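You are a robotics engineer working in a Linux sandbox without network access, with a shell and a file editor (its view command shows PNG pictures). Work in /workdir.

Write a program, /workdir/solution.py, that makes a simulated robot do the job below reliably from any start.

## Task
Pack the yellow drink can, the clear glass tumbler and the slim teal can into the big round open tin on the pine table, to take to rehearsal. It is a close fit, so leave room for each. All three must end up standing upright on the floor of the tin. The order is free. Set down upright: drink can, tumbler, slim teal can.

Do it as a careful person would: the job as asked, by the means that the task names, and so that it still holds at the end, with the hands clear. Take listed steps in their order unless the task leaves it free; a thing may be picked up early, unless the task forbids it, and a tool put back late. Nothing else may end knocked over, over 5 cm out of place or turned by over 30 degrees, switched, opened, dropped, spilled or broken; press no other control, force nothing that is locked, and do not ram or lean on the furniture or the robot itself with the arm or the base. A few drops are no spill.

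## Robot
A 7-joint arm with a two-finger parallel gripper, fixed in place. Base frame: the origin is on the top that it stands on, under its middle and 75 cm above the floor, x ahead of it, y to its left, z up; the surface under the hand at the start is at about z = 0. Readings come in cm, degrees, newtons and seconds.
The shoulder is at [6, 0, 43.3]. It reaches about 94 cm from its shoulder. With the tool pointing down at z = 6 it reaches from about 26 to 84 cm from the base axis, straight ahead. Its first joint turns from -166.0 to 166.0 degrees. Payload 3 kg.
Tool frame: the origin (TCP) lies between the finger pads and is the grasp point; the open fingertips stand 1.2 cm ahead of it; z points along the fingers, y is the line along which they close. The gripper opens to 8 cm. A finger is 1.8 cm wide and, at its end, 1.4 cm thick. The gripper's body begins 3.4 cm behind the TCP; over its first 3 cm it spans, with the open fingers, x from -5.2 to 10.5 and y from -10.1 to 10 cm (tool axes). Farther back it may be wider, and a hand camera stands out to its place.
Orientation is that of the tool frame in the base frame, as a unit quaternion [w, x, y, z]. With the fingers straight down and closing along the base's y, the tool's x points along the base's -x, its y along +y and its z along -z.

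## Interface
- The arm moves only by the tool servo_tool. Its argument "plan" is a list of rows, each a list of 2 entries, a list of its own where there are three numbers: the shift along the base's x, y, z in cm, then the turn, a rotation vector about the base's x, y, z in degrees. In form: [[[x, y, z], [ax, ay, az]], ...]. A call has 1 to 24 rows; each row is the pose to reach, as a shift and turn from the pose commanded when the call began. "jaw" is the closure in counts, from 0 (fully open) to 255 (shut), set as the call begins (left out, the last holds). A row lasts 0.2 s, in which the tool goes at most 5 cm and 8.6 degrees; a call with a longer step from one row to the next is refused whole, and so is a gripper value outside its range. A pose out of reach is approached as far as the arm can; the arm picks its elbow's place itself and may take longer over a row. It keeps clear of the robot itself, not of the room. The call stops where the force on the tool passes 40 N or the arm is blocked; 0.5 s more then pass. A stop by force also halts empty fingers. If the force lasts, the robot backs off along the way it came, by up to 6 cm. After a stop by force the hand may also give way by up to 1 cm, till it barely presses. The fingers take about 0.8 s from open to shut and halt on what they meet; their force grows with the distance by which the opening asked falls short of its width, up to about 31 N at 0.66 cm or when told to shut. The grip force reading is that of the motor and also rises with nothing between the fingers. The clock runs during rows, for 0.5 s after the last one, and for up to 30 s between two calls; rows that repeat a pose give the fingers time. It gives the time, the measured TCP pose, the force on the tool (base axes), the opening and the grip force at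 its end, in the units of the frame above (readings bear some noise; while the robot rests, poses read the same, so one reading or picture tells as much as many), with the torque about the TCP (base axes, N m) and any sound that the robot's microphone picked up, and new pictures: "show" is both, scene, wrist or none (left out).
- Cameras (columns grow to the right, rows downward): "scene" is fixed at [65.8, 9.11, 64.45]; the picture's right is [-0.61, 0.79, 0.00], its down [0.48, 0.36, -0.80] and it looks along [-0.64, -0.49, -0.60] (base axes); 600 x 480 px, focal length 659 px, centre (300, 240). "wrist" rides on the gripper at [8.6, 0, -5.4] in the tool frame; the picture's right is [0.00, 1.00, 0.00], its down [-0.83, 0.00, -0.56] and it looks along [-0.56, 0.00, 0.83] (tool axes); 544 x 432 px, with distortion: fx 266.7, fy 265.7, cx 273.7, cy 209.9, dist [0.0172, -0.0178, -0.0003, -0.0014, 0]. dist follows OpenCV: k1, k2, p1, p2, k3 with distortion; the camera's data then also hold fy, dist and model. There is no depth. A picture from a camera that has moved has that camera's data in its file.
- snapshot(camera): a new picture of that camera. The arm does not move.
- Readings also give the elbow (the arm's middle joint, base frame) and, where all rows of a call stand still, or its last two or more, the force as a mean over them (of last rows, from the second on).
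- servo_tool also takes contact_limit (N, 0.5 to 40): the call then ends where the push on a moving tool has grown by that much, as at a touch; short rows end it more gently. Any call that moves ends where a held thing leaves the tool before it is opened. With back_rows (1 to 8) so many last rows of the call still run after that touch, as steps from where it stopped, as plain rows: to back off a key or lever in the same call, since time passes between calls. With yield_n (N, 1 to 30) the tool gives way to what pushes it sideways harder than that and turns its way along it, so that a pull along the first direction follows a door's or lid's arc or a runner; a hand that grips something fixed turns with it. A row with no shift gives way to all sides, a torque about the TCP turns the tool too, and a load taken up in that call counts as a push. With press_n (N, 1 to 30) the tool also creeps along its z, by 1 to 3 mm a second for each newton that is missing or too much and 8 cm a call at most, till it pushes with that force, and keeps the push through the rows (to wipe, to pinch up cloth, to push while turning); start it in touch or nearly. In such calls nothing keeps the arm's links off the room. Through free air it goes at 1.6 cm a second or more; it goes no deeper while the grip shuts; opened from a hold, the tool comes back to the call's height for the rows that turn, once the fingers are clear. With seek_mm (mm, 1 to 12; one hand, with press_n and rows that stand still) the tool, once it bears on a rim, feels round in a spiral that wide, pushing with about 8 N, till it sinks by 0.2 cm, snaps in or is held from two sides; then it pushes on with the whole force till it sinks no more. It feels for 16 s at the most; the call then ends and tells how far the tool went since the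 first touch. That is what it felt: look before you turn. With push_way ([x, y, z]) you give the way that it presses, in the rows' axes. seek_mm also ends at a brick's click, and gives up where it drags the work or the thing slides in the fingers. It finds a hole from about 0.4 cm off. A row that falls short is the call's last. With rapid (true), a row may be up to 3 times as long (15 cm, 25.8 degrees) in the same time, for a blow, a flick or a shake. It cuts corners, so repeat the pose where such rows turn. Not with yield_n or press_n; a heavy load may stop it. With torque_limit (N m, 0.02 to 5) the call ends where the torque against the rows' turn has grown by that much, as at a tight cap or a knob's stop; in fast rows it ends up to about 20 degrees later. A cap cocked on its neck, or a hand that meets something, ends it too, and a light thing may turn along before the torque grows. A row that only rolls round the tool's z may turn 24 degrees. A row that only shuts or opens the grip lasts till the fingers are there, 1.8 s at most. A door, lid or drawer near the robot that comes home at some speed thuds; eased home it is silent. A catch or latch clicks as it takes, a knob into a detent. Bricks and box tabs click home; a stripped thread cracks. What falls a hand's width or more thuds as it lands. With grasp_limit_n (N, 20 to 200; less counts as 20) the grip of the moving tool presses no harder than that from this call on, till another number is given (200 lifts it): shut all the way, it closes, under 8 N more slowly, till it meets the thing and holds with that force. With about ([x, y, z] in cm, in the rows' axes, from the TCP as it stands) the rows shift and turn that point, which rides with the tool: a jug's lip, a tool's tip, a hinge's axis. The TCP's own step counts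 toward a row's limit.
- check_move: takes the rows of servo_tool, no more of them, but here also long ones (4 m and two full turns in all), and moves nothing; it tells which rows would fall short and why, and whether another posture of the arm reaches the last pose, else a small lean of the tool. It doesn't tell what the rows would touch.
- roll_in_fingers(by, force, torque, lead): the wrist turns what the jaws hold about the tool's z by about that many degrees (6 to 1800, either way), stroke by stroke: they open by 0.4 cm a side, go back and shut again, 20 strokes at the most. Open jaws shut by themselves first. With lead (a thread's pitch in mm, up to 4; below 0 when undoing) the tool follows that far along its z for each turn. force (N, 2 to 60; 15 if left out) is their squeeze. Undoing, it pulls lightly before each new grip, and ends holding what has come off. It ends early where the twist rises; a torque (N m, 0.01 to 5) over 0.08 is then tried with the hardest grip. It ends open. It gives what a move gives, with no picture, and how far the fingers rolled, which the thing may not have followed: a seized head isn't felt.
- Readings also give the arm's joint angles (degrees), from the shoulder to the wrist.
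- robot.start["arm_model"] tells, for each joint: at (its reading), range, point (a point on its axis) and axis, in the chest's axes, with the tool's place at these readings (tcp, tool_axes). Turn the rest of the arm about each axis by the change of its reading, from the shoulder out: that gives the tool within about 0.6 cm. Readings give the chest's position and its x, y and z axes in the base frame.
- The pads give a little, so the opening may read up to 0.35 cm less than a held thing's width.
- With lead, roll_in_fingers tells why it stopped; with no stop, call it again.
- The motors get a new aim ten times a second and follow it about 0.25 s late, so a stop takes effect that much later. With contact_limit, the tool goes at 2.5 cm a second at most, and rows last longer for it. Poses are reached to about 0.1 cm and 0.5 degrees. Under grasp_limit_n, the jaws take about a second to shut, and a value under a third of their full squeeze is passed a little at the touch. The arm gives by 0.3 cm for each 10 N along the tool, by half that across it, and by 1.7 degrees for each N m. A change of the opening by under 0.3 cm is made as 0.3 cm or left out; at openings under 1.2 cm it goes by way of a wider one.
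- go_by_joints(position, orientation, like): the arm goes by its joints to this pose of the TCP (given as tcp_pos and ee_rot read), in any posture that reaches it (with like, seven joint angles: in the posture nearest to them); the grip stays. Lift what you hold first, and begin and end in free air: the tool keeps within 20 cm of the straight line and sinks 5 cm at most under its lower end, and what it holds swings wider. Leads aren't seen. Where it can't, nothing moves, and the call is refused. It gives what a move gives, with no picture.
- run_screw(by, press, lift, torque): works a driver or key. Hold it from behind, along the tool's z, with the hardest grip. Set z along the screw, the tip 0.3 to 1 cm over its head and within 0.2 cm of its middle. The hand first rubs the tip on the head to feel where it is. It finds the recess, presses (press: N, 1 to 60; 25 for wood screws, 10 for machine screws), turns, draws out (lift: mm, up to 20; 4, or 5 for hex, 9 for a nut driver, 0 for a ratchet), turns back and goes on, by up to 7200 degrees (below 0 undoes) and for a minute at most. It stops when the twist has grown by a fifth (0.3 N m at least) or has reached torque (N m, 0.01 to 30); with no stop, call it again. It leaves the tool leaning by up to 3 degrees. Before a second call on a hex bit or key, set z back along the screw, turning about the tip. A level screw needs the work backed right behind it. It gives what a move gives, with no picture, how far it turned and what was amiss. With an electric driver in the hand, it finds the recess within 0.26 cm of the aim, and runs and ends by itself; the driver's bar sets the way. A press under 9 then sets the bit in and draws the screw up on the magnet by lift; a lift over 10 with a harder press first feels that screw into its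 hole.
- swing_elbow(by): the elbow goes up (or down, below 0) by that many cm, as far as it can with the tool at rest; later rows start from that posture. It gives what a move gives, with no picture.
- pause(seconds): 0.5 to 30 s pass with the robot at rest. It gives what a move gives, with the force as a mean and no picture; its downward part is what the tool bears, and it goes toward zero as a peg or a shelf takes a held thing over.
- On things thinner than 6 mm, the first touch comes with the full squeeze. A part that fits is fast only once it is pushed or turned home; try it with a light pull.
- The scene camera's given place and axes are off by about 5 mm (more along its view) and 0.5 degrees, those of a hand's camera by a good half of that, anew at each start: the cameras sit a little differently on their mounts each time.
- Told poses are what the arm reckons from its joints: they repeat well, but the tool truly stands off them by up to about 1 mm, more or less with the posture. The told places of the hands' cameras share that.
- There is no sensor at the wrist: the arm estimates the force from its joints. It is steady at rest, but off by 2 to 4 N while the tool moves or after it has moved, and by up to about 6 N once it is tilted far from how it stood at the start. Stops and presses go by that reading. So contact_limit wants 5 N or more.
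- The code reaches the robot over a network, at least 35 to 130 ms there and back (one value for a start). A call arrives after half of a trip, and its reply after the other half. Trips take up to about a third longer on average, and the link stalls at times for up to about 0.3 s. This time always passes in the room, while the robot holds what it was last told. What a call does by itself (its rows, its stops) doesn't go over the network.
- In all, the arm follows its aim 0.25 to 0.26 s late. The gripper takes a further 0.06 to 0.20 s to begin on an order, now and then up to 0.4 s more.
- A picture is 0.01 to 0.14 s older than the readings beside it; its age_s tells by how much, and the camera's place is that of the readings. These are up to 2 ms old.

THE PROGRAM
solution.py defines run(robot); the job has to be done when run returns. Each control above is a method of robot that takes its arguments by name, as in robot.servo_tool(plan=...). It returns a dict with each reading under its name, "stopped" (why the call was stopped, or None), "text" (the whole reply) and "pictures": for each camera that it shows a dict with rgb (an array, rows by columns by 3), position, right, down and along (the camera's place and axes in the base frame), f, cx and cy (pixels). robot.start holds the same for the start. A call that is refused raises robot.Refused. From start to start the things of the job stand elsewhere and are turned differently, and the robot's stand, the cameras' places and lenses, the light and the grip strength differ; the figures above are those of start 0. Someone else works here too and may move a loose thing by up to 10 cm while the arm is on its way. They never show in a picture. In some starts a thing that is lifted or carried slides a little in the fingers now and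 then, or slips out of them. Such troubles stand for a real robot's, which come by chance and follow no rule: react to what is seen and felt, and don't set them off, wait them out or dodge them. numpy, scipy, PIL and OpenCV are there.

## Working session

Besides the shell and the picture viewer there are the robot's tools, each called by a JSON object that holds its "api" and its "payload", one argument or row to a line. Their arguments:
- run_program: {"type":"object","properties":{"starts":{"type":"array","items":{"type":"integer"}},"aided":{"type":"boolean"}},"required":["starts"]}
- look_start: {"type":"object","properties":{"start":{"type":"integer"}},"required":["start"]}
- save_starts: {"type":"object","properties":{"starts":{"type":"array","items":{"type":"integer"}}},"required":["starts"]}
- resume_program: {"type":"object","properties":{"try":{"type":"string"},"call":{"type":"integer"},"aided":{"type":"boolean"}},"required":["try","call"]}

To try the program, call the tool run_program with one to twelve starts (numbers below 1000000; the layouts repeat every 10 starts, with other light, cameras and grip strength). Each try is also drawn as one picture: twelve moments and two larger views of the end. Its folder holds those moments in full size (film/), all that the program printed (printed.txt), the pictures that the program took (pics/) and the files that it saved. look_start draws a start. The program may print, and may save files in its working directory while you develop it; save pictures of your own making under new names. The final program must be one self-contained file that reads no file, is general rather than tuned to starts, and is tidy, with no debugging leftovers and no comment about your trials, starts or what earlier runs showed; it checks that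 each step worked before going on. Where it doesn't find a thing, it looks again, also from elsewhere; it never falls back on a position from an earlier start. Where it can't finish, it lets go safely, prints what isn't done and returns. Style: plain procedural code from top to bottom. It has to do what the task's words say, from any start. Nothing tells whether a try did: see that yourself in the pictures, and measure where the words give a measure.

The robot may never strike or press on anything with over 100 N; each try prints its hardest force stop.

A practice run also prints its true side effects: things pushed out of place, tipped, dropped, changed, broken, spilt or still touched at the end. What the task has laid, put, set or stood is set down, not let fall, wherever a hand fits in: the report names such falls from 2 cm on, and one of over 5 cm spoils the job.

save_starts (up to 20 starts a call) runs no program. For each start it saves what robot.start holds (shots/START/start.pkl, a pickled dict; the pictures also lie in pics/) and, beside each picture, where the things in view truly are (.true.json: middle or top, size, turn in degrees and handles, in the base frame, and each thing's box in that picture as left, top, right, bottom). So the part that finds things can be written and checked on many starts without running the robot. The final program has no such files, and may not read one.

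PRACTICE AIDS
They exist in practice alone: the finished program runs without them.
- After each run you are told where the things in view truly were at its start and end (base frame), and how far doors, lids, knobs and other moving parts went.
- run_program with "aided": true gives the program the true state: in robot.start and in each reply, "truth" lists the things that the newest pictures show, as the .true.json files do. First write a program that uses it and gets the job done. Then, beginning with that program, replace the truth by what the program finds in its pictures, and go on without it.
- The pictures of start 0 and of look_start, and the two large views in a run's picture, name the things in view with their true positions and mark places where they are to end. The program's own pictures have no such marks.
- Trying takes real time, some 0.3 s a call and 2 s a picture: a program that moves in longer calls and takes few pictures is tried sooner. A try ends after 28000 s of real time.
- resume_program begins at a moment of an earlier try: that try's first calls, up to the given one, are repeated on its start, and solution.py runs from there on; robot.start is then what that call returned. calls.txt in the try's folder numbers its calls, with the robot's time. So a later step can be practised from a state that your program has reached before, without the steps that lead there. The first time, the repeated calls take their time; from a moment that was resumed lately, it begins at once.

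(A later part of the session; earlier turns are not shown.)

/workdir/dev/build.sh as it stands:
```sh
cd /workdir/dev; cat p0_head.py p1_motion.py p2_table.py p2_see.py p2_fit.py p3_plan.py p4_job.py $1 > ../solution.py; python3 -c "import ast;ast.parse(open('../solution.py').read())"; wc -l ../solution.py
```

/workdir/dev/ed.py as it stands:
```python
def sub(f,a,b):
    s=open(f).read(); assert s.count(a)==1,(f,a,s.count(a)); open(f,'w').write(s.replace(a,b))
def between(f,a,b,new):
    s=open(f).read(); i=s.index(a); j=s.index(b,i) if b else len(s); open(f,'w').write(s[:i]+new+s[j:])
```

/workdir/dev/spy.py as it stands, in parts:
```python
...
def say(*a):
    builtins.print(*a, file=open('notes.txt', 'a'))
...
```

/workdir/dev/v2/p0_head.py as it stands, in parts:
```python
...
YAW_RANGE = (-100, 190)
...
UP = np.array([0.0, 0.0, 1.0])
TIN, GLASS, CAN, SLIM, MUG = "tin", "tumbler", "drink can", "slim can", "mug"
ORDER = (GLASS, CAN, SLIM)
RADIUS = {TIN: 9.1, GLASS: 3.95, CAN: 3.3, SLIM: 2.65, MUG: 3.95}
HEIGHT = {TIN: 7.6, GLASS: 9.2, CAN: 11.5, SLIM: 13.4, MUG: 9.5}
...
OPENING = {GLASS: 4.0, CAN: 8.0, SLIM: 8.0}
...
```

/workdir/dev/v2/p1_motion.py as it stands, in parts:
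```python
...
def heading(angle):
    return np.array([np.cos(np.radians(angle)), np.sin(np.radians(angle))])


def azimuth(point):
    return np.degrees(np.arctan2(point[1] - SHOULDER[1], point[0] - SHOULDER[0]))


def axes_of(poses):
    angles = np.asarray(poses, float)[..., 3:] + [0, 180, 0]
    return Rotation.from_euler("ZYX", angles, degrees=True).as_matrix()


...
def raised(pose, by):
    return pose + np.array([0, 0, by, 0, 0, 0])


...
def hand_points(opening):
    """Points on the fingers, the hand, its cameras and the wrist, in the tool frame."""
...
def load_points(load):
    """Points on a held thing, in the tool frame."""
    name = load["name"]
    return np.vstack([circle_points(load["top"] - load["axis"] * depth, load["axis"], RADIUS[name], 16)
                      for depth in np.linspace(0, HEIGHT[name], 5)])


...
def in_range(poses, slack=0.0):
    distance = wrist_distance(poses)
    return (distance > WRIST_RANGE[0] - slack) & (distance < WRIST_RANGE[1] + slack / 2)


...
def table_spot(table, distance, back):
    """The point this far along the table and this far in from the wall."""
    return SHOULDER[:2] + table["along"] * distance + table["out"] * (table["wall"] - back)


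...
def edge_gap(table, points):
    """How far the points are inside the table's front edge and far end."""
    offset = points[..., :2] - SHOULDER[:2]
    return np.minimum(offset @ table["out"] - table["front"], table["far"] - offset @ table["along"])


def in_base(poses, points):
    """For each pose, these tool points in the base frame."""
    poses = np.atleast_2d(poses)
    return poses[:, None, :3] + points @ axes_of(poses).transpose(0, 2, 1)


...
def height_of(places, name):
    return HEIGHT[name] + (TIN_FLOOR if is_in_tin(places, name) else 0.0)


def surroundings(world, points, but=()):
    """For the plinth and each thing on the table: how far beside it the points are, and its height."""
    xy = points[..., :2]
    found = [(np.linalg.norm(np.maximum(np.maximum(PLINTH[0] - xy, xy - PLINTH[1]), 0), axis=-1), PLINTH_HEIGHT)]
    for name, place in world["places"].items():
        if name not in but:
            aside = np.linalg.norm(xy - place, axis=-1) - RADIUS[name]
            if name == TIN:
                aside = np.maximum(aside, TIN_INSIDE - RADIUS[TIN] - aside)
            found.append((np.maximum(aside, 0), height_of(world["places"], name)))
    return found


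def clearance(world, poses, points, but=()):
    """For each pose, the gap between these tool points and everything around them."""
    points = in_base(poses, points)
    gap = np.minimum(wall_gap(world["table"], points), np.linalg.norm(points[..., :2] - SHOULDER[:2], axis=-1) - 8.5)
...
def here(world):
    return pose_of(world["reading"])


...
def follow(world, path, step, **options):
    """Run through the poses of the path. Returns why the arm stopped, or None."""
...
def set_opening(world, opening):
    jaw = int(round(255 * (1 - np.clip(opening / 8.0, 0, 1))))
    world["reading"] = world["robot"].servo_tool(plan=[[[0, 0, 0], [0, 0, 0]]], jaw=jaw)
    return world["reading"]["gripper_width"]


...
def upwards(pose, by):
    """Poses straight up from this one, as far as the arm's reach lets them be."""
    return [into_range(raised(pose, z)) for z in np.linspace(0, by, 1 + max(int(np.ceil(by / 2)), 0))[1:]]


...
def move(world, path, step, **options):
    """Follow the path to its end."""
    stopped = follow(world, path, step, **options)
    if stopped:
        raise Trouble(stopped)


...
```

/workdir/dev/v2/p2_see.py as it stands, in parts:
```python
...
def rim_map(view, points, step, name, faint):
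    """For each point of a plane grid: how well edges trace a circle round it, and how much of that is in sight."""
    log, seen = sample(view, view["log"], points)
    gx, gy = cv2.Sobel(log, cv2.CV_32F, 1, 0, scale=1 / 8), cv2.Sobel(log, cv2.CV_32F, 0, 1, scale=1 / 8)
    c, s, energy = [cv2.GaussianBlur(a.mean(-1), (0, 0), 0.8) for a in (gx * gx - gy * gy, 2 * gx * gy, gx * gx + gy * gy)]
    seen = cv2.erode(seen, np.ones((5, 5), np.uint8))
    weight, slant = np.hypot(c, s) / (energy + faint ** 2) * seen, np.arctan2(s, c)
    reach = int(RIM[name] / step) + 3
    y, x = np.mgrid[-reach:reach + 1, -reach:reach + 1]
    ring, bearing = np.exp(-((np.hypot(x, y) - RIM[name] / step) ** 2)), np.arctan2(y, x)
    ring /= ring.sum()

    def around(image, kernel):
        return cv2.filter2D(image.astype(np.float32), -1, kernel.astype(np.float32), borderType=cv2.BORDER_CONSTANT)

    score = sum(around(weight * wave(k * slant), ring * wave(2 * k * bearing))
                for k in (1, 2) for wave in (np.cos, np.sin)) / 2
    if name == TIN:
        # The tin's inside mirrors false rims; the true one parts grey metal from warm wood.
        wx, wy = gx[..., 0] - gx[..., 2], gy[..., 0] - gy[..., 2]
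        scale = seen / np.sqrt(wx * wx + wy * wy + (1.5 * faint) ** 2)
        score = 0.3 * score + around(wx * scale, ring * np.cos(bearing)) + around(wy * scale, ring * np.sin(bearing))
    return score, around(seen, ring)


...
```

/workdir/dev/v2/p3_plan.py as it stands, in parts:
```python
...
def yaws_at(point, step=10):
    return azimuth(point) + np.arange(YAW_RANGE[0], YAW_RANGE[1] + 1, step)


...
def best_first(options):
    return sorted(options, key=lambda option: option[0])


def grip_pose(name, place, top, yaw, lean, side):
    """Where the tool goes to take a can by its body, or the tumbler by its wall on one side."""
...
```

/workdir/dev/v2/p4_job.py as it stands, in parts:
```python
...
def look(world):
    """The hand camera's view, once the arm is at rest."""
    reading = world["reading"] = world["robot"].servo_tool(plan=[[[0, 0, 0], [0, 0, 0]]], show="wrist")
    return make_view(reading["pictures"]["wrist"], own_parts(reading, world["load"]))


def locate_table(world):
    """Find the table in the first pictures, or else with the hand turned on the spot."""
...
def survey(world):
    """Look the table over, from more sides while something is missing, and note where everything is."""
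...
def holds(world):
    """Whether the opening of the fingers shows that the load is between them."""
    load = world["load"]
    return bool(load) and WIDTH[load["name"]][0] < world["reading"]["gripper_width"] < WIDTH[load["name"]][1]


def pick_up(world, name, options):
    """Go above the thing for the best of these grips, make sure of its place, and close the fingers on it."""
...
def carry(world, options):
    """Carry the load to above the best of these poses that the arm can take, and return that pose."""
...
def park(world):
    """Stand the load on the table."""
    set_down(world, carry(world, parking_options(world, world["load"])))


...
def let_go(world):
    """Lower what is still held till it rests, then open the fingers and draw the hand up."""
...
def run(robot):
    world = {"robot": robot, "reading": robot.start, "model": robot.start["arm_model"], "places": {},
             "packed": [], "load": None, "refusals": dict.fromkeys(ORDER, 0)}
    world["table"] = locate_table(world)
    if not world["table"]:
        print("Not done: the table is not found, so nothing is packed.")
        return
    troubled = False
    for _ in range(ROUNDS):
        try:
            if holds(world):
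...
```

View /tmp/a.png

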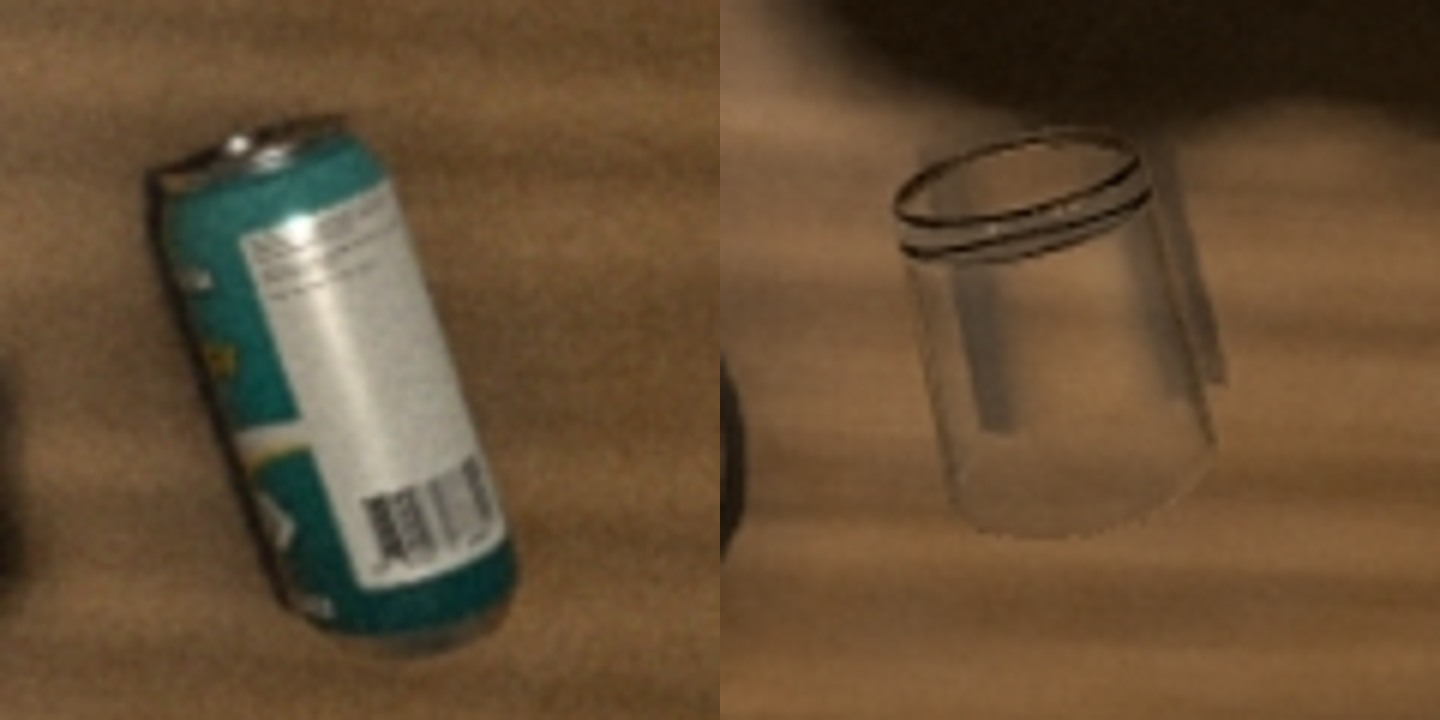

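```bash
cd /workdir/dev; python3 - <<'E'
from ed import *
sub('p1_motion.py','''            found.append((np.maximum(aside, 0), height_of(world["places"], name)))
    return found
''','''            found.append((np.maximum(aside, 0), height_of(world["places"], name)))
    for name, (*middle, bearing) in world["lying"].items():
        if name not in but:
            beyond = np.abs((xy - middle) @ heading([bearing, bearing + 90])) - [HEIGHT[name] / 2, RADIUS[name]]
            found.append((np.linalg.norm(np.maximum(beyond, 0), axis=-1), 2 * RADIUS[name]))
    return found
''')
sub('p4_job.py','''"places": {},
             "packed": [],''','''"places": {},
             "lying": {}, "packed": [],''')
sub('p2_see.py','''    c, s, energy = [cv2.GaussianBlur(a.mean(-1), (0, 0), 0.8) for a in (gx * gx - gy * gy, 2 * gx * gy, gx * gx + gy * gy)]
''','''    c, s, energy = [cv2.GaussianBlur(a.mean(-1), (0, 0), 0.8) for a in (gx**2 - gy**2, 2 * gx * gy, gx**2 + gy**2)]
''')
E
cat > lay.py <<'E'


# ---- development only: lay the things down, then look
def pose_from(position, axes):
    yaw, lean, roll = (Rotation.from_matrix(axes) * Rotation.from_euler("y", 180, degrees=True)).as_euler("ZYX", degrees=True)
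    yaw += 360 * round((azimuth(position) + 45 - yaw) / 360)
    return np.array([*position, yaw, lean, -roll])

def lay(world, name, rng, near):
    place, top = world["places"][name], HEIGHT[name]
    opts = [(yaw, lean, side) for yaw in yaws_at(place) for lean in (-41, -35) for side in ((1, -1) if name == GLASS else (0,))]
    poses = np.array([grip_pose(name, place, top, *o) for o in opts])
    gap = clearance(world, poses, hand_points(OPENING[name]), but=[name])
    low = in_base(poses, hand_points(8))[..., 2].min(1)
    ok = (gap > 1) & in_range(poses) & in_range(raised(poses, 8)) & (low > 1)
    options = best_first((abs(poses[k, 3] - azimuth(place)) / 100 + (opts[k][1] + 41) / 6, opts[k]) for k in np.nonzero(ok)[0])
    if not options: return
    pick_up(world, name, options)
    load = world["load"]; table = world["table"]; cands = []
    for _ in range(1500):
        middle = table_spot(table, rng.uniform(25, 72), rng.uniform(8, 42)); b = rng.uniform(0, 360)
        axis = np.r_[heading(b), 0]
        if name == GLASS: axis = axis * np.cos(np.radians(3.3)) + UP * np.sin(np.radians(3.3))
        R = Rotation.align_vectors([axis, [0, 1, 0] @ Rotation.from_euler('z', b + 180, degrees=True).as_matrix().T], [load["axis"], [0, 1, 0]], weights=[np.inf, 1])[0].as_matrix()
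        topp = np.r_[middle, 3.7 if name == GLASS else RADIUS[name]] + axis * HEIGHT[name] / 2
        pose = pose_from(topp - R @ load["top"], R)
        d = np.linalg.norm(middle - world["places"][TIN])
        if not (YAW_RANGE[0] < pose[3] - azimuth(pose) < YAW_RANGE[1]) or not in_range(pose) or not in_range(raised(pose, 12)): continue
        if edge_gap(table, middle) < 7 or (near and d > 22): continue
        back = pose - np.r_[5 * R[:, 2], 0, 0, 0]
        if clearance(world, [pose, back], hand_points(8)).min() < 1.2 or clearance(world, [pose], load_points(load))[0] < 1.5: continue
        cands.append((0, pose, middle, b))
        if len(cands) > 20: break
    if not cands:
        return park(world)
    pose = carry(world, [(k * 5, c[1]) for k, c in enumerate(cands)])
    middle, b = next((c[2], c[3]) for c in cands if c[1] is pose)
    look(world); r = world["robot"].snapshot(camera="scene")
    say('held level', name, [(t['centre'], t['tilt']) for t in r['truth'] if t['name'] == name], pose.round(1))
    follow(world, [raised(pose, 2)], 1.5, contact_limit=8)
    follow(world, [raised(pose, -0.3)], 0.3, contact_limit=5)
    set_opening(world, OPENING[name])
    world["load"] = None
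    world["lying"][name] = np.r_[middle, b]
    move(world, [here(world) - np.r_[5 * axes_of(pose)[:, 2], 0, 0, 0]], 1.5)
    move(world, upwards(here(world), 14), 2.5)
    say('LAID', name, np.round(world["lying"][name], 1).tolist())

job = run
def run(robot):
    world = {"robot": robot, "reading": robot.start, "model": robot.start["arm_model"], "places": {},
             "lying": {}, "packed": [], "load": None, "refusals": dict.fromkeys(ORDER, 0)}
    world["table"] = locate_table(world)
    rng = np.random.default_rng(int(np.abs(robot.start["pictures"]["wrist"]["rgb"].astype(int)).sum()))
    survey(world)
    for name in ORDER:
        try:
            if name in world["places"]: lay(world, name, rng, rng.random() < 0.5)
        except Trouble as t:
            say('trouble', t)
            if holds(world): park(world)
            else: let_go(world)
    say('ALL LAID', robot.n)
    survey(world)
E
sh build.sh "lay.py spy.py"
```

```text
1122 ../solution.py
```

{"api": "run_program", "payload": {
  "starts": [100,101,102,103],
  "aided": true
}}

```text
start 100: the program ran to its end; ended at 119 s after 75 calls; force stops 0; side effects: glass was dropped, not set down; tumbler was let fall 15 cm into its place; picture: runs/029_start100/film.png
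truly, at the start (base frame, cm): drink can middle [13.9, -17.2, 5.8], turned -47.0 degrees; cookie tin top [6.4, -34.9, 0.4], turned 161.0 degrees; tumbler middle [37.5, -33.4, 4.6], turned -43.0 degrees; slim can middle [28.2, -49.4, 6.7], turned 50.0 degrees
truly, at the end (base frame, cm): drink can middle [16.1, -25.3, 5.8], turned -53.0 degrees; cookie tin top [6.4, -34.9, 0.4], turned 161.0 degrees; tumbler middle [39.4, -42.1, 4.6], turned -14.0 degrees; slim can middle [28.2, -49.4, 6.7], turned 50.0 degrees; tin of toffees middle [6.4, -34.9, 3.8], turned 161.0 degrees

start 101: the program crashed; ended at 165 s after 72 calls; force stops 0; side effects: none; picture: runs/029_start101/film.png
truly, at the start (base frame, cm): drink can middle [53.7, 38.2, 5.8], turned -130.0 degrees; cookie tin top [43.1, 22.2, 0.4], turned 143.0 degrees; tumbler middle [41.2, 49.3, 4.6], turned 47.0 degrees; slim can middle [76.2, 43.7, 6.7], turned 47.0 degrees; tin of toffees middle [43.1, 22.2, 3.8], turned 143.0 degrees
truly, at the end (base frame, cm): drink can middle [63.0, 32.8, 5.8], turned -98.0 degrees; cookie tin top [43.1, 22.2, 0.4], turned 143.0 degrees; tumbler middle [45.1, 48.2, 4.6], turned 48.0 degrees; slim can middle [76.2, 43.9, 6.7], turned 50.0 degrees; mug middle [91.8, 51.1, 4.8], turned -45.0 degrees; tin of toffees middle [43.1, 22.2, 3.8], turned 143.0 degrees
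Traceback (most recent call last):
  File "solution.py", line 1072, in run
    if name in world["places"]: lay(world, name, rng, rng.random() < 0.5)
                                ~~~^^^^^^^^^^^^^^^^^^^^^^^^^^^^^^^^^^^^^^
  File "solution.py", line 1050, in lay
    pose = carry(world, [(k * 5, c[1]) for k, c in enumerate(cands)])
  File "solution.py", line 1110, in wrapped
    r = fn(world, *a)
  File "solution.py", line 884, in carry
    raise Trouble(f"no way to set the {name} down")
<run_path>.Trouble: no way to set the slim can down

During handling of the above exception, another exception occurred:

Traceback (most recent call last):
  File "solution.py", line 1121, in run
    try: real_run(Spy(robot))
         ~~~~~~~~^^^^^^^^^^^^
  File "solution.py", line 1075, in run
    if holds(world): park(world)
                     ~~~~^^^^^^^
  File "solution.py", line 915, in park
    set_down(world, carry(world, parking_options(world, world["load"])))
                    ~~~~~^^^^^^^^^^^^^^^^^^^^^^^^^^^^^^^^^^^^^^^^^^^^^^
  File "solution.py", line 1110, in wrapped
    r = fn(world, *a)
  File "solution.py", line 888, in carry
    raise Trouble(stopped if holds(world) else f"the {name} slipped out")
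<run_path>.Trouble: the slim can slipped out

start 102: the program crashed; ended at 168 s after 68 calls; force stops 1, the hardest at 40 N; side effects: soda can tipped; slim can tipped; slim can is still touched; soda can was dropped, not set down; drink can was let fall 16 cm into its place; picture: runs/029_start102/film.png
truly, at the start (base frame, cm): drink can middle [41.2, 35.4, 5.8], turned -68.0 degrees; cookie tin top [52.4, 8.3, 0.4], turned -14.0 degrees; tumbler middle [33.7, 20.2, 4.6], turned -143.0 degrees; slim can middle [75.0, 44.7, 6.7], turned -138.0 degrees; tin of toffees middle [52.4, 8.3, 3.8], turned -14.0 degrees
truly, at the end (base frame, cm): drink can middle [73.0, 24.2, 3.3], turned -112.0 degrees; tumbler middle [28.0, 20.1, 4.6], turned -145.0 degrees; slim can middle [34.8, 39.0, 19.6], turned -81.0 degrees; tin of toffees middle [52.4, 8.3, 3.8], turned -14.0 degrees
Traceback (most recent call last):
  File "solution.py", line 1121, in run
    try: real_run(Spy(robot))
         ~~~~~~~~^^^^^^^^^^^^
  File "solution.py", line 1072, in run
    if name in world["places"]: lay(world, name, rng, rng.random() < 0.5)
                                ~~~^^^^^^^^^^^^^^^^^^^^^^^^^^^^^^^^^^^^^^
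  File "solution.py", line 1054, in lay
    follow(world, [raised(pose, 2)], 1.5, contact_limit=8)
    ~~~~~~^^^^^^^^^^^^^^^^^^^^^^^^^^^^^^^^^^^^^^^^^^^^^^^^
  File "solution.py", line 269, in follow
    world["reading"] = world["robot"].servo_tool(plan=rows_for(here(world), part), **options)
                       ~~~~~~~~~~~~~~~~~~~~~~~~~^^^^^^^^^^^^^^^^^^^^^^^^^^^^^^^^^^^^^^^^^^^^^
  File "solution.py", line 1094, in g
    o = f(**kw); s.n += 1
Refused: row 1 steps farther than a row can; nothing moved

start 103: the program ran to its end; ended at 147 s after 96 calls; force stops 0; side effects: none; picture: runs/029_start103/film.png
truly, at the start (base frame, cm): drink can middle [22.1, 8.1, 5.8], turned 31.0 degrees; cookie tin top [56.1, 11.0, 0.4], turned 25.0 degrees; tumbler middle [31.2, 20.4, 4.6], turned 45.0 degrees; slim can middle [39.4, 27.6, 6.7], turned 47.0 degrees; lid middle [23.3, -16.3, 0.9], turned -45.0 degrees; tin of toffees middle [56.1, 11.0, 3.8], turned 25.0 degrees
truly, at the end (base frame, cm): drink can middle [33.6, 8.8, 5.8], turned 22.0 degrees; cookie tin top [56.1, 11.0, 0.4], turned 25.0 degrees; tumbler middle [45.1, 42.1, 4.6], turned 27.0 degrees; slim can middle [39.4, 27.6, 6.7], turned 47.0 degrees; tin of toffees middle [56.1, 11.0, 3.8], turned 25.0 degrees
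```

```bash
cd /workdir/runs; for k in 100 101 102 103; do echo == $k; cut -c1-230 029_start$k/notes.txt; done
```

```text
== 100
survey [] call 26 t 29.5 cpu 4.7 [22.5, -28.7, 37.0, 40.0, 35.9, -0.1] w 7.99 [-42.0, -32.0, -2.0, 161.0, -42.0, 63.0, -59.0]
   places {'tin': [6.4, -35.0], 'drink can': [14.0, -17.2], 'slim can': [28.3, -49.2], 'mug': [31.7, -69.5], 'tumbler': [37.5, -33.4]} [] [-0.01  0.35 -0.37  0.06  0.06 -0.08] {}
pick_up ['tumbler'] call 33 t 46.9 cpu 0.4 [35.5, -36.2, 8.5, -46.9, -41.1, -3.7] w 0.54 [-25.0, 34.0, -22.0, 138.0, 161.0, 34.0, -153.0]
carry [] call 41 t 65.0 cpu 5.8 [36.4, -36.6, 27.2, 110.4, -52.1, -179.3] w 0.54 [-18.0, 45.0, -10.0, 146.0, -126.0, 129.0, -164.0]
held level tumbler [([41.0, -39.3, 27.3], 86)] [  36.5  -36.6    3.9  109.9  -52.1 -179.7]
    44 servo_tool lay 69.9 [36.41, -36.57, 19.44] [0.4, -3.9, -1.2] 0.54 stopped in row 7: the arm was blocked (hand on something outside); the commanded pose is n  
    45 servo_tool lay 70.9 [36.41, -36.56, 19.46] [1.0, -3.4, -2.1] 0.54 stopped in row 3: the arm was blocked (hand on something outside); the commanded pose is n  
    47 servo_tool lay 73.2 [36.33, -36.44, 19.62] [1.1, -3.0, 1.4] 4.03 stopped in row 3: the arm was blocked (hand on something outside); the commanded pose is n  
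trouble stopped in row 3: the arm was blocked (hand on something outside); the commanded pose is now the measured one
let_go [] call 49 t 75.4 cpu 0.0 [36.3, -36.4, 21.0, 110.8, -51.5, -178.6] w 5.54 [-21.0, 57.0, -7.0, 137.0, -122.0, 132.0, -160.0]
pick_up ['drink can'] call 54 t 85.5 cpu 0.1 [13.9, -17.2, 16.1, 105.0, -40.9, 0.3] w 7.99 [-46.0, 6.0, -22.0, 165.0, 9.0, 51.0, -181.0]
trouble the drink can is no longer where it was
let_go [] call 56 t 88.8 cpu 0.0 [14.0, -17.2, 21.0, 105.0, -40.8, 0.3] w 7.99 [-47.0, -7.0, -23.0, 166.0, 2.0, 61.0, -175.0]
pick_up ['slim can'] call 61 t 99.5 cpu 0.3 [28.3, -49.2, 17.5, -64.9, -40.9, 0.5] w 7.99 [-20.0, 33.0, -39.0, 128.0, 152.0, 17.0, -133.0]
trouble the slim can is no longer where it was
let_go [] call 63 t 102.3 cpu 0.0 [28.4, -49.3, 21.0, -65.0, -41.0, 0.5] w 7.99 [-19.0, 27.0, -40.0, 129.0, 149.0, 13.0, -131.0]
ALL LAID 63
    67 go_by_joints survey/straighten_arm 110.2 [39.15, -54.4, 37.02] [-0.7, 0.2, 2.5] 7.99   [-58.8, 18.6, 0.2, 102.7, -0.1, 58.9, -43.6]
survey [] call 75 t 118.7 cpu 3.5 [22.2, -29.0, 37.0, 40.3, 36.4, -0.1] w 7.99 [-46.0, -32.0, 2.0, 162.0, -41.0, 61.0, -61.0]
   places {'tin': [6.4, -35.1], 'drink can': [16.4, -25.5], 'slim can': [28.1, -49.4], 'mug': [31.6, -69.5], 'tumbler': [39.5, -42.2]} [] [-0.09  0.14 -0.33 -0.11  0.1  -0.02] {'tumbler': [41.1, -39.3, 106.9]}
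== 101
survey [] call 26 t 28.6 cpu 4.6 [30.1, 21.2, 37.0, 130.8, 35.9, 0.0] w 8.0 [32.0, -34.0, 26.0, 161.0, -24.0, 61.0, -64.0]
   places {'tin': [43.2, 22.3], 'drink can': [53.8, 38.3], 'slim can': [76.2, 43.8], 'tumbler': [41.2, 49.4], 'mug': [91.1, 52.8]} [] [ 0.14  0.17 -0.2  -0.1   0.05  0.04] {}
pick_up ['tumbler'] call 33 t 45.8 cpu 0.4 [38.7, 52.1, 8.6, 44.3, -40.6, 3.4] w 0.53 [83.0, 55.0, -19.0, 122.0, 15.0, -30.0, 18.0]
carry [] call 33 t 45.8 cpu 32.3 [38.7, 52.1, 8.6, 44.3, -40.6, 3.4] w 0.53 [83.0, 55.0, -19.0, 122.0, 15.0, -30.0, 18.0]
trouble no way to set the tumbler down
carry [] call 36 t 80.1 cpu 12.9 [42.6, 50.9, 12.5, 41.1, -41.0, 3.1] w 0.53 [80.0, 49.0, -21.0, 124.0, 14.0, -27.0, 17.0]
    39 servo_tool park/set_down 85.6 [42.6, 50.87, 8.55] [1.2, 0.7, -4.7] 0.53 stopped in row 12: the force on the tool changed by as much as was asked; the commanded po  
    40 servo_tool park/set_down 86.9 [42.6, 50.85, 8.55] [1.9, 0.3, -6.3] 0.53 stopped in row 4: the force on the tool changed by as much as was asked; the commanded pos  
set_down [] call 42 t 90.0 cpu 0.0 [42.6, 50.8, 22.5, 40.7, -40.5, 3.3] w 2.43 [88.0, 34.0, -28.0, 131.0, 18.0, -18.0, 10.0]
pick_up ['drink can'] call 48 t 98.9 cpu 0.1 [53.8, 38.3, 10.1, 18.8, -41.1, -0.1] w 6.55 [65.0, 52.0, -20.0, 124.0, 18.0, -30.0, 21.0]
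carry [] call 48 t 98.9 cpu 12.1 [53.8, 38.3, 10.1, 18.8, -41.1, -0.1] w 6.55 [65.0, 52.0, -20.0, 124.0, 18.0, -30.0, 21.0]
trouble no way to set the drink can down
carry [] call 54 t 118.1 cpu 3.6 [63.0, 33.0, 14.0, 50.3, -41.1, 0.2] w 6.55 [17.0, 49.0, 2.0, 113.0, -48.0, -26.0, 19.0]
    57 servo_tool park/set_down 123.6 [63.04, 33.0, 10.15] [1.2, 0.8, -7.4] 6.55 stopped in row 12: the force on the tool changed by as much as was asked; the commanded po  
    58 servo_tool park/set_down 124.8 [63.03, 32.99, 10.15] [0.6, 0.8, -7.2] 6.55 stopped in row 4: the force on the tool changed by as much as was asked; the commanded pos  
set_down [] call 60 t 128.0 cpu 0.0 [63.1, 32.9, 24.2, 50.2, -41.3, -0.1] w 7.96 [-2.0, 37.0, 22.0, 118.0, -60.0, -13.0, 24.0]
pick_up ['slim can'] call 66 t 136.6 cpu 0.1 [76.3, 43.9, 11.4, 21.7, -41.0, -0.0] w 5.24 [35.0, 70.0, -8.0, 69.0, -34.0, 1.0, 46.0]
carry [] call 66 t 136.6 cpu 22.6 [76.3, 43.9, 11.4, 21.7, -41.0, -0.0] w 5.24 [35.0, 70.0, -8.0, 69.0, -34.0, 1.0, 46.0]
trouble no way to set the slim can down
    72 servo_tool park/carry 164.7 [71.77, 45.04, 17.6] [2.2, -0.6, -4.5] 0.0 stopped in row 6: the held thing left the tool; the commanded pose is now the measured one  
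carry [] call 72 t 164.7 cpu 2.7 [71.8, 45.0, 17.6, 32.8, -41.1, 0.0] w 0.0 [31.0, 56.0, -2.0, 86.0, -39.0, -4.0, 38.0]
== 102
survey [] call 26 t 30.6 cpu 4.3 [31.6, 19.5, 36.9, 128.3, 35.7, -0.0] w 8.0 [41.0, -31.0, 14.0, 160.0, -31.0, 63.0, -59.0]
   places {'tin': [52.4, 8.3], 'drink can': [41.2, 35.4], 'slim can': [75.1, 44.7], 'mug': [86.5, 41.2], 'tumbler': [33.7, 20.2]} [] [ 0.1   0.32 -0.12 -0.16  0.12 -0.39] {}
pick_up ['tumbler'] call 31 t 43.0 cpu 0.4 [37.1, 18.7, 14.5, 66.1, -41.1, -3.5] w 4.0 [66.0, 16.0, -38.0, 159.0, 124.0, 44.0, -157.0]
trouble the tumbler is no longer where it was
let_go [] call 33 t 47.8 cpu 0.0 [39.2, 19.9, 21.0, 66.1, -41.1, -3.5] w 5.5 [66.0, 1.0, -39.0, 159.0, 112.0, 30.0, -146.0]
pick_up ['drink can'] call 39 t 57.6 cpu 0.6 [41.2, 35.6, 10.1, 85.3, -41.4, 0.1] w 6.5 [70.0, 35.0, -27.0, 134.0, 122.0, 43.0, -150.0]
carry [] call 43 t 72.8 cpu 4.8 [56.6, 29.6, 28.3, 163.3, -48.5, -179.8] w 6.5 [75.0, 56.0, -26.0, 117.0, -104.0, 109.0, -186.0]
held level drink can [([60.8, 28.3, 27.8], 85)] [  56.6   29.6    3.3  163.1  -48.6 -180. ]
    46 servo_tool lay 78.7 [56.71, 29.62, 21.63] [-3.4, -1.9, -0.4] 6.5 stopped in row 8: the arm was blocked (hand on something outside); the commanded pose is n  
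    47 servo_tool lay 81.6 [56.69, 29.54, 21.55] [-1.1, -2.0, -2.7] 6.5 stopped in row 8: the arm was blocked (hand on something outside); the commanded pose is n  
    49 servo_tool lay 84.0 [55.35, 29.96, 20.45] [1.0, -1.4, 4.9] 8.0 stopped in row 4: the force on the tool passed its limit at 40 N (the readings are from af  
trouble stopped in row 4: the force on the tool passed its limit at 40 N (the readings are from after the stop); the commanded pose is now the measured one
let_go [] call 50 t 84.8 cpu 0.0 [55.4, 29.9, 20.5, 163.1, -48.5, -179.9] w 8.0 [73.0, 67.0, -22.0, 108.0, -99.0, 111.0, -184.0]
pick_up ['slim can'] call 58 t 115.4 cpu 9.5 [75.1, 44.9, 11.4, 53.0, -40.9, -0.2] w 5.25 [66.0, 85.0, -57.0, 66.0, 117.0, 41.0, -77.0]
carry [] call 64 t 163.6 cpu 33.0 [31.7, 36.6, 28.3, 160.3, -49.2, 179.9] w 5.25 [91.0, 49.0, -7.0, 124.0, -81.0, 127.0, -191.0]
held level slim can [([36.2, 35.0, 27.9], 89)] [  31.8   36.6    2.7  160.3  -49.1 -180. ]
== 103
    4 go_by_joints survey/straighten_arm 5.6 [35.35, 16.03, 34.04] [-1.8, -1.4, -0.3] 8.01   [29.2, -8.1, 3.5, 140.5, -6.8, 81.9, -9.9]
survey [] call 27 t 30.8 cpu 4.5 [32.6, 18.8, 37.0, 130.4, 36.2, -0.1] w 8.01 [37.0, -32.0, 16.0, 161.0, -32.0, 61.0, -62.0]
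   places {'tin': [56.1, 11.0], 'drink can': [22.1, 8.2], 'slim can': [39.4, 27.7], 'mug': [85.5, 35.3], 'tumbler': [31.3, 20.4]} [] [ 0.26  0.23 -0.02 -0.03  0.25 -0.23] {}
pick_up ['tumbler'] call 33 t 46.4 cpu 0.4 [34.8, 20.9, 8.5, 88.6, -40.9, -3.7] w 0.53 [57.0, 30.0, -28.0, 152.0, 112.0, 53.0, -166.0]
carry [] call 33 t 46.4 cpu 1.7 [34.8, 20.9, 8.5, 88.6, -40.9, -3.7] w 0.53 [57.0, 30.0, -28.0, 152.0, 112.0, 53.0, -166.0]
trouble no way to set the tumbler down
carry [] call 39 t 54.9 cpu 1.0 [48.7, 41.5, 18.6, 82.7, -41.2, -3.2] w 0.51 [65.0, 30.0, -24.0, 123.0, 100.0, 38.0, -127.0]
    42 servo_tool park/set_down 62.8 [48.7, 41.51, 8.53] [0.0, 0.3, -1.7] 0.53 stopped in row 12: the force on the tool changed by as much as was asked; the commanded po  
    43 servo_tool park/set_down 64.0 [48.73, 41.47, 8.52] [0.7, 0.5, -1.4] 0.53 stopped in row 4: the force on the tool changed by as much as was asked; the commanded pos  
set_down [] call 45 t 67.2 cpu 0.0 [48.7, 41.4, 22.5, 82.3, -40.7, -3.8] w 2.41 [65.0, 25.0, -24.0, 125.0, 93.0, 36.0, -120.0]
pick_up ['drink can'] call 51 t 78.1 cpu 0.1 [21.4, 8.2, 10.0, 167.2, -41.0, -0.1] w 6.49 [53.0, 23.0, -28.0, 163.0, 50.0, 46.0, -195.0]
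carry [] call 51 t 78.1 cpu 11.9 [21.4, 8.2, 10.0, 167.2, -41.0, -0.1] w 6.49 [53.0, 23.0, -28.0, 163.0, 50.0, 46.0, -195.0]
trouble no way to set the drink can down
carry [] call 57 t 94.8 cpu 1.0 [33.0, 9.0, 14.1, 158.4, -41.1, -0.1] w 6.49 [49.0, 22.0, -37.0, 149.0, 39.0, 59.0, -183.0]
    60 servo_tool park/set_down 100.3 [32.94, 9.0, 10.04] [-0.6, -1.1, -4.3] 6.49 stopped in row 11: the force on the tool changed by as much as was asked; the commanded po  
    61 servo_tool park/set_down 101.4 [32.96, 9.02, 10.05] [-0.7, -1.0, -4.2] 6.49 stopped in row 2: the force on the tool changed by as much as was asked; the commanded pos  
set_down [] call 63 t 104.5 cpu 0.0 [33.0, 8.9, 24.0, 158.4, -41.0, -0.1] w 8.01 [51.0, -2.0, -43.0, 153.0, 19.0, 67.0, -164.0]
pick_up ['slim can'] call 67 t 110.9 cpu 0.6 [39.4, 27.8, 17.4, 49.9, -41.0, -0.1] w 8.01 [74.0, 16.0, -30.0, 148.0, 156.0, 25.0, -157.0]
trouble the slim can is no longer where it was
let_go [] call 69 t 113.7 cpu 0.0 [39.4, 27.8, 21.0, 50.0, -41.0, -0.0] w 8.01 [74.0, 9.0, -31.0, 148.0, 155.0, 18.0, -158.0]
ALL LAID 69
    73 go_by_joints survey/straighten_arm 121.6 [35.76, 15.44, 34.07] [-2.1, -0.6, 0.4] 8.01   [33.0, -8.0, -1.2, 140.3, -7.6, 82.1, -9.5]
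survey [] call 96 t 146.8 cpu 4.8 [33.0, 18.3, 37.0, 130.1, 36.1, -0.2] w 8.01 [37.0, -32.0, 14.0, 161.0, -33.0, 61.0, -62.0]
   places {'tin': [56.1, 11.0], 'drink can': [33.6, 8.9], 'slim can': [39.4, 27.7], 'mug': [85.4, 35.3], 'tumbler': [45.1, 42.1]} [] [ 0.29  0.27 -0.03  0.03  0.23 -0.1 ] {}
```

```bash
cd /workdir/dev; python3 - <<'E'
from ed import *
sub('lay.py',"from_euler('z', b + 180,","from_euler('z', b,")
sub('lay.py',"""    pick_up(world, name, options)
""","""    global find_again
    keep = find_again
    def find_again(world, view, name, search):
        t = [t for t in world['robot'].snapshot(camera='scene')['truth'] + world['robot'].start['truth'] if t['name'] == name]
        p = keep(world, view, name, search)
        return p if p is not None else (world['places'][name] if not t or np.linalg.norm(world['places'][name] - t[0]['centre'][:2]) < 1 else None)
    try: pick_up(world, name, options)
    finally: find_again = keep
""")
sub('lay.py',"""            if holds(world): park(world)
            else: let_go(world)
""","""            let_go(world)
            l = world['lying']; survey(world); world['lying'] = l
""")
sub('lay.py',"(abs(poses[k, 3] - azimuth(place)) / 100 +","(abs(poses[k, 3] - azimuth(place) - 30) / 100 +")
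sub('lay.py',"if len(cands) > 20: break","if len(cands) > 12: break")
E
sh build.sh "lay.py spy.py"
```

```text
1129 ../solution.py
```

{"api": "run_program", "payload": {
  "starts": [100,101,102,103],
  "aided": true
}}

```text
start 100: the program ran to its end; ended at 191 s after 133 calls; force stops 0; side effects: glass tipped; soda can tipped; slim can tipped; picture: runs/030_start100/film.png
truly, at the start (base frame, cm): drink can middle [13.9, -17.2, 5.8], turned -47.0 degrees; cookie tin top [6.4, -34.9, 0.4], turned 161.0 degrees; tumbler middle [37.5, -33.4, 4.6], turned -43.0 degrees; slim can middle [28.2, -49.4, 6.7], turned 50.0 degrees
truly, at the end (base frame, cm): drink can middle [34.4, -58.8, 3.3], turned -84.0 degrees; cookie tin top [6.4, -34.9, 0.4], turned 161.0 degrees; tumbler middle [39.2, -42.9, 3.7], turned 129.0 degrees; slim can middle [20.7, -20.9, 2.7], turned 89.0 degrees; tin of toffees middle [6.4, -34.9, 3.8], turned 161.0 degrees

start 101: the program ran to its end; ended at 261 s after 198 calls; force stops 0; side effects: glass tipped; picture: runs/030_start101/film.png
truly, at the start (base frame, cm): drink can middle [53.7, 38.2, 5.8], turned -130.0 degrees; cookie tin top [43.1, 22.2, 0.4], turned 143.0 degrees; tumbler middle [41.2, 49.3, 4.6], turned 47.0 degrees; slim can middle [76.2, 43.7, 6.7], turned 47.0 degrees; tin of toffees middle [43.1, 22.2, 3.8], turned 143.0 degrees
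truly, at the end (base frame, cm): drink can middle [60.2, 32.8, 5.8], turned -135.0 degrees; cookie tin top [43.1, 22.2, 0.4], turned 143.0 degrees; tumbler middle [42.4, 46.5, 3.8], turned 103.0 degrees; slim can middle [76.2, 43.9, 6.7], turned 50.0 degrees; tin of toffees middle [43.1, 22.2, 3.8], turned 143.0 degrees

start 102: the program ran to its end; ended at 195 s after 130 calls; force stops 0; side effects: glass tipped; soda can tipped; slim can tipped; drink can was let fall 2 cm into its place; picture: runs/030_start102/film.png
truly, at the start (base frame, cm): drink can middle [41.2, 35.4, 5.8], turned -68.0 degrees; cookie tin top [52.4, 8.3, 0.4], turned -14.0 degrees; tumbler middle [33.7, 20.2, 4.6], turned -143.0 degrees; slim can middle [75.0, 44.7, 6.7], turned -138.0 degrees; tin of toffees middle [52.4, 8.3, 3.8], turned -14.0 degrees
truly, at the end (base frame, cm): drink can middle [34.2, 19.4, 3.3], turned -11.0 degrees; cookie tin top [52.4, 8.3, 0.4], turned -14.0 degrees; tumbler middle [52.9, 27.9, 3.7], turned 178.0 degrees; slim can middle [46.7, 40.7, 2.6], turned -102.0 degrees; tin of toffees middle [52.4, 8.3, 3.8], turned -14.0 degrees

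start 103: the program ran to its end; ended at 167 s after 124 calls; force stops 0; side effects: slim can tipped; picture: runs/030_start103/film.png
truly, at the start (base frame, cm): drink can middle [22.1, 8.1, 5.8], turned 31.0 degrees; cookie tin top [56.1, 11.0, 0.4], turned 25.0 degrees; tumbler middle [31.2, 20.4, 4.6], turned 45.0 degrees; slim can middle [39.4, 27.6, 6.7], turned 47.0 degrees; lid middle [23.3, -16.3, 0.9], turned -45.0 degrees; tin of toffees middle [56.1, 11.0, 3.8], turned 25.0 degrees
truly, at the end (base frame, cm): drink can middle [22.1, 8.1, 5.8], turned 31.0 degrees; cookie tin top [56.1, 11.0, 0.4], turned 25.0 degrees; tumbler middle [31.2, 12.1, 4.6], turned 47.0 degrees; slim can middle [54.3, 44.1, 2.6], turned 71.0 degrees; tin of toffees middle [56.1, 11.0, 3.8], turned 25.0 degrees
```

```bash
cd /workdir/runs; for k in 100 101 102 103; do echo == $k; grep -v "force on the tool changed\|^survey\|^pick_up" 030_start$k/notes.txt | cut -c1-200; done
```

```text
== 100
   places {'tin': [6.4, -35.0], 'drink can': [14.0, -17.2], 'slim can': [28.3, -49.3], 'mug': [31.7, -69.6], 'tumbler': [37.5, -33.4]} [] [ 0.07  0.32 -0.45 -0.01 -0.07 -0.19] {}
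carry [] call 40 t 54.1 cpu 2.1 [38.9, -38.0, 19.6, 28.3, 45.1, 0.3] w 0.54 [14.0, 41.0, -52.0, 125.0, -12.0, 50.0, -55.0]
held level tumbler [([36.9, -43.1, 19.1], 86)] [ 38.9 -38.    4.1  28.8  45.4   0.2]
LAID tumbler [37.1, -43.1, 26.1]
carry [] call 62 t 93.3 cpu 2.2 [38.7, -58.0, 15.1, 5.9, 49.0, 0.1] w 6.52 [-18.0, 76.0, -52.0, 68.0, 11.0, 79.0, -63.0]
held level drink can [([34.3, -58.6, 15.4], 88)] [ 38.8 -58.1   3.3   5.8  49.   -0. ]
LAID drink can [34.4, -58.5, 5.9]
carry [] call 83 t 126.7 cpu 1.9 [25.5, -21.4, 10.6, -0.2, 49.0, -0.2] w 5.26 [16.0, 39.0, -42.0, 145.0, 4.0, 50.0, -33.0]
held level slim can [([20.6, -21.4, 10.4], 90)] [ 25.5 -21.4   2.7  -0.4  49.1  -0. ]
LAID slim can [20.7, -21.4, 359.4]
ALL LAID 90
    94 go_by_joints survey/straighten_arm 144.7 [19.44, -31.94, 34.03] [0.6, 0.7, 3.6] 7.96   [-61.6, -6.5, -0.2, 138.8, -9.8, 81.7, -12.0]
   places {'tin': [6.4, -35.0], 'mug': [31.7, -69.5]} [] [ 0.01  0.26 -0.26 -0.02  0.02  0.03] {'tumbler': [37.1, -43.1, 26.1], 'drink can': [34.4, -58.5, 5.9], 'slim can': [20.7, -21.4, 359.4]}
== 101
   places {'tin': [43.2, 22.3], 'drink can': [53.8, 38.3], 'slim can': [76.1, 43.8], 'tumbler': [41.2, 49.4], 'mug': [91.1, 52.9]} [] [ 0.17  0.12 -0.23 -0.17 -0.02  0.02] {}
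carry [] call 41 t 58.1 cpu 2.1 [38.1, 42.5, 13.5, 186.4, 45.4, -0.2] w 0.34 [61.0, 30.0, -3.0, 130.0, -106.0, 34.0, -28.0]
held level tumbler [([42.9, 46.5, 12.1], 79)] [ 38.1  42.5   4.1 186.4  45.7   0.2]
LAID tumbler [41.7, 46.4, 183.8]
trouble the drink can is no longer where it was
let_go [] call 56 t 81.2 cpu 0.0 [53.8, 38.3, 21.0, 99.2, -41.2, 0.4] w 7.94 [1.0, 33.0, 35.0, 120.0, 53.0, 26.0, -118.0]
   places {'tin': [43.1, 22.3], 'drink can': [60.2, 32.9], 'slim can': [76.1, 43.8], 'mug': [91.0, 52.8], 'tumbler': [8.8, -0.2]} [] [ 0.11  0.23 -0.21  0.01  0.12  0.09] {'tumbler': [41.7, 46.4, 183.
    111 servo_tool lay/carry 152.8 [76.79, 49.26, 15.52] [1.2, 0.0, -4.5] 0.0 stopped in row 5: the held thing left the tool; the commanded pose is now the measured one  
carry [] call 111 t 152.8 cpu 1.5 [76.8, 49.3, 15.5, 41.7, -40.9, -0.5] w 0.0 [17.0, 76.0, 26.0, 59.0, -44.0, 11.0, 13.0]
trouble the slim can slipped out
let_go [] call 113 t 156.7 cpu 0.0 [76.8, 49.2, 21.0, 41.9, -41.1, -0.5] w 2.39 [15.0, 68.0, 27.0, 65.0, -43.0, 13.0, 14.0]
    117 go_by_joints survey/straighten_arm 163.8 [32.56, 18.73, 33.96] [2.7, 0.1, 0.4] 7.94   [35.5, -9.3, 2.3, 141.8, -4.2, 82.1, -5.1]
   places {'tin': [43.1, 22.3], 'drink can': [60.2, 32.9], 'slim can': [76.1, 44.0], 'mug': [91.0, 52.8]} [] [ 0.11  0.18 -0.18 -0.07  0.1   0.09] {'tumbler': [41.7, 46.4, 183.8]}
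ALL LAID 156
   places {'tin': [43.1, 22.3], 'drink can': [60.2, 32.9], 'slim can': [76.1, 44.0], 'mug': [91.0, 52.8], 'tumbler': [8.7, 0.0]} [] [ 0.12  0.18 -0.18 -0.05  0.09  0.08] {'tumbler': [41.7, 46.4, 183.8
== 102
   places {'tin': [52.4, 8.3], 'drink can': [41.1, 35.4], 'slim can': [75.1, 44.8], 'mug': [86.5, 41.2], 'tumbler': [33.7, 20.2]} [] [ 0.08  0.33 -0.11 -0.13  0.14 -0.37] {}
carry [] call 40 t 54.1 cpu 1.5 [56.0, 31.6, 12.6, 88.5, 45.5, 0.2] w 0.53 [81.0, 69.0, -50.0, 88.0, 15.0, 73.0, -56.0]
held level tumbler [([52.4, 27.6, 12.1], 86)] [56.  31.7  4.1 88.6 45.8 -0.2]
LAID tumbler [52.4, 27.7, 91.2]
carry [] call 58 t 91.8 cpu 6.8 [34.4, 19.7, 9.1, 79.2, 49.2, -0.2] w 6.58 [99.0, 50.0, -45.0, 133.0, 15.0, 56.0, -42.0]
held level drink can [([33.7, 16.4, 6.7], 44)] [34.3 19.7  3.3 79.  49.2  0. ]
LAID drink can [33.5, 15.5, 79.1]
carry [] call 80 t 127.7 cpu 2.2 [41.9, 41.8, 10.6, 167.4, 48.8, -0.2] w 5.22 [90.0, 44.0, -33.0, 122.0, -72.0, 27.0, -32.0]
held level slim can [([46.1, 40.8, 8.7], 61)] [ 41.9  41.8   2.7 167.5  48.9   0. ]
LAID slim can [46.6, 40.8, 167.5]
ALL LAID 87
    91 go_by_joints survey/straighten_arm 147.8 [35.6, 15.55, 33.93] [-0.7, 0.8, 3.5] 8.0   [32.1, -7.7, -0.3, 140.3, -7.2, 82.2, -9.5]
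   places {'tin': [52.4, 8.3], 'mug': [86.4, 41.1]} [] [ 0.15  0.21 -0.06 -0.24  0.04 -0.34] {'tumbler': [52.4, 27.7, 91.2], 'drink can': [33.5, 15.5, 79.1], 'slim can': [46.6, 40.8, 167.5]}
== 103
    4 go_by_joints survey/straighten_arm 5.6 [35.41, 15.95, 34.05] [-2.1, -1.6, 0.0] 8.01   [30.5, -8.1, 2.1, 140.5, -7.0, 81.9, -9.6]
   places {'tin': [56.1, 11.0], 'drink can': [22.1, 8.2], 'slim can': [39.3, 27.7], 'mug': [85.4, 35.3], 'tumbler': [31.2, 20.4]} [] [ 0.32  0.17 -0.01 -0.09  0.19 -0.22] {}
trouble the tumbler is no longer where it was
let_go [] call 34 t 46.3 cpu 0.0 [35.4, 20.6, 21.0, 88.6, -40.9, -3.5] w 5.51 [60.0, -1.0, -34.0, 162.0, 88.0, 37.0, -145.0]
   places {'tin': [56.1, 11.0], 'drink can': [22.1, 8.2], 'slim can': [39.4, 27.7], 'mug': [85.4, 35.3], 'tumbler': [31.2, 12.1]} [] [ 0.29  0.26 -0.02 -0.    0.24 -0.12] {}
carry [] call 74 t 102.7 cpu 2.1 [49.8, 45.7, 6.9, 161.2, 49.4, -0.2] w 5.24 [95.0, 66.0, -44.0, 106.0, -30.0, 20.0, -59.0]
held level slim can [([54.1, 44.2, 5.7], 73)] [ 49.8  45.7   2.7 161.1  49.   -0. ]
LAID slim can [54.2, 44.1, 161.4]
ALL LAID 81
    85 go_by_joints survey/straighten_arm 121.1 [35.72, 15.48, 34.08] [-2.3, -0.9, 0.3] 8.01   [32.6, -8.1, -0.5, 140.4, -7.9, 82.0, -9.3]
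   places {'tin': [56.0, 11.0], 'drink can': [22.0, 8.2], 'mug': [85.4, 35.2], 'tumbler': [31.2, 12.2]} [] [ 0.27  0.19 -0.   -0.06  0.25 -0.12] {'slim can': [54.2, 44.1, 161.4]}
```

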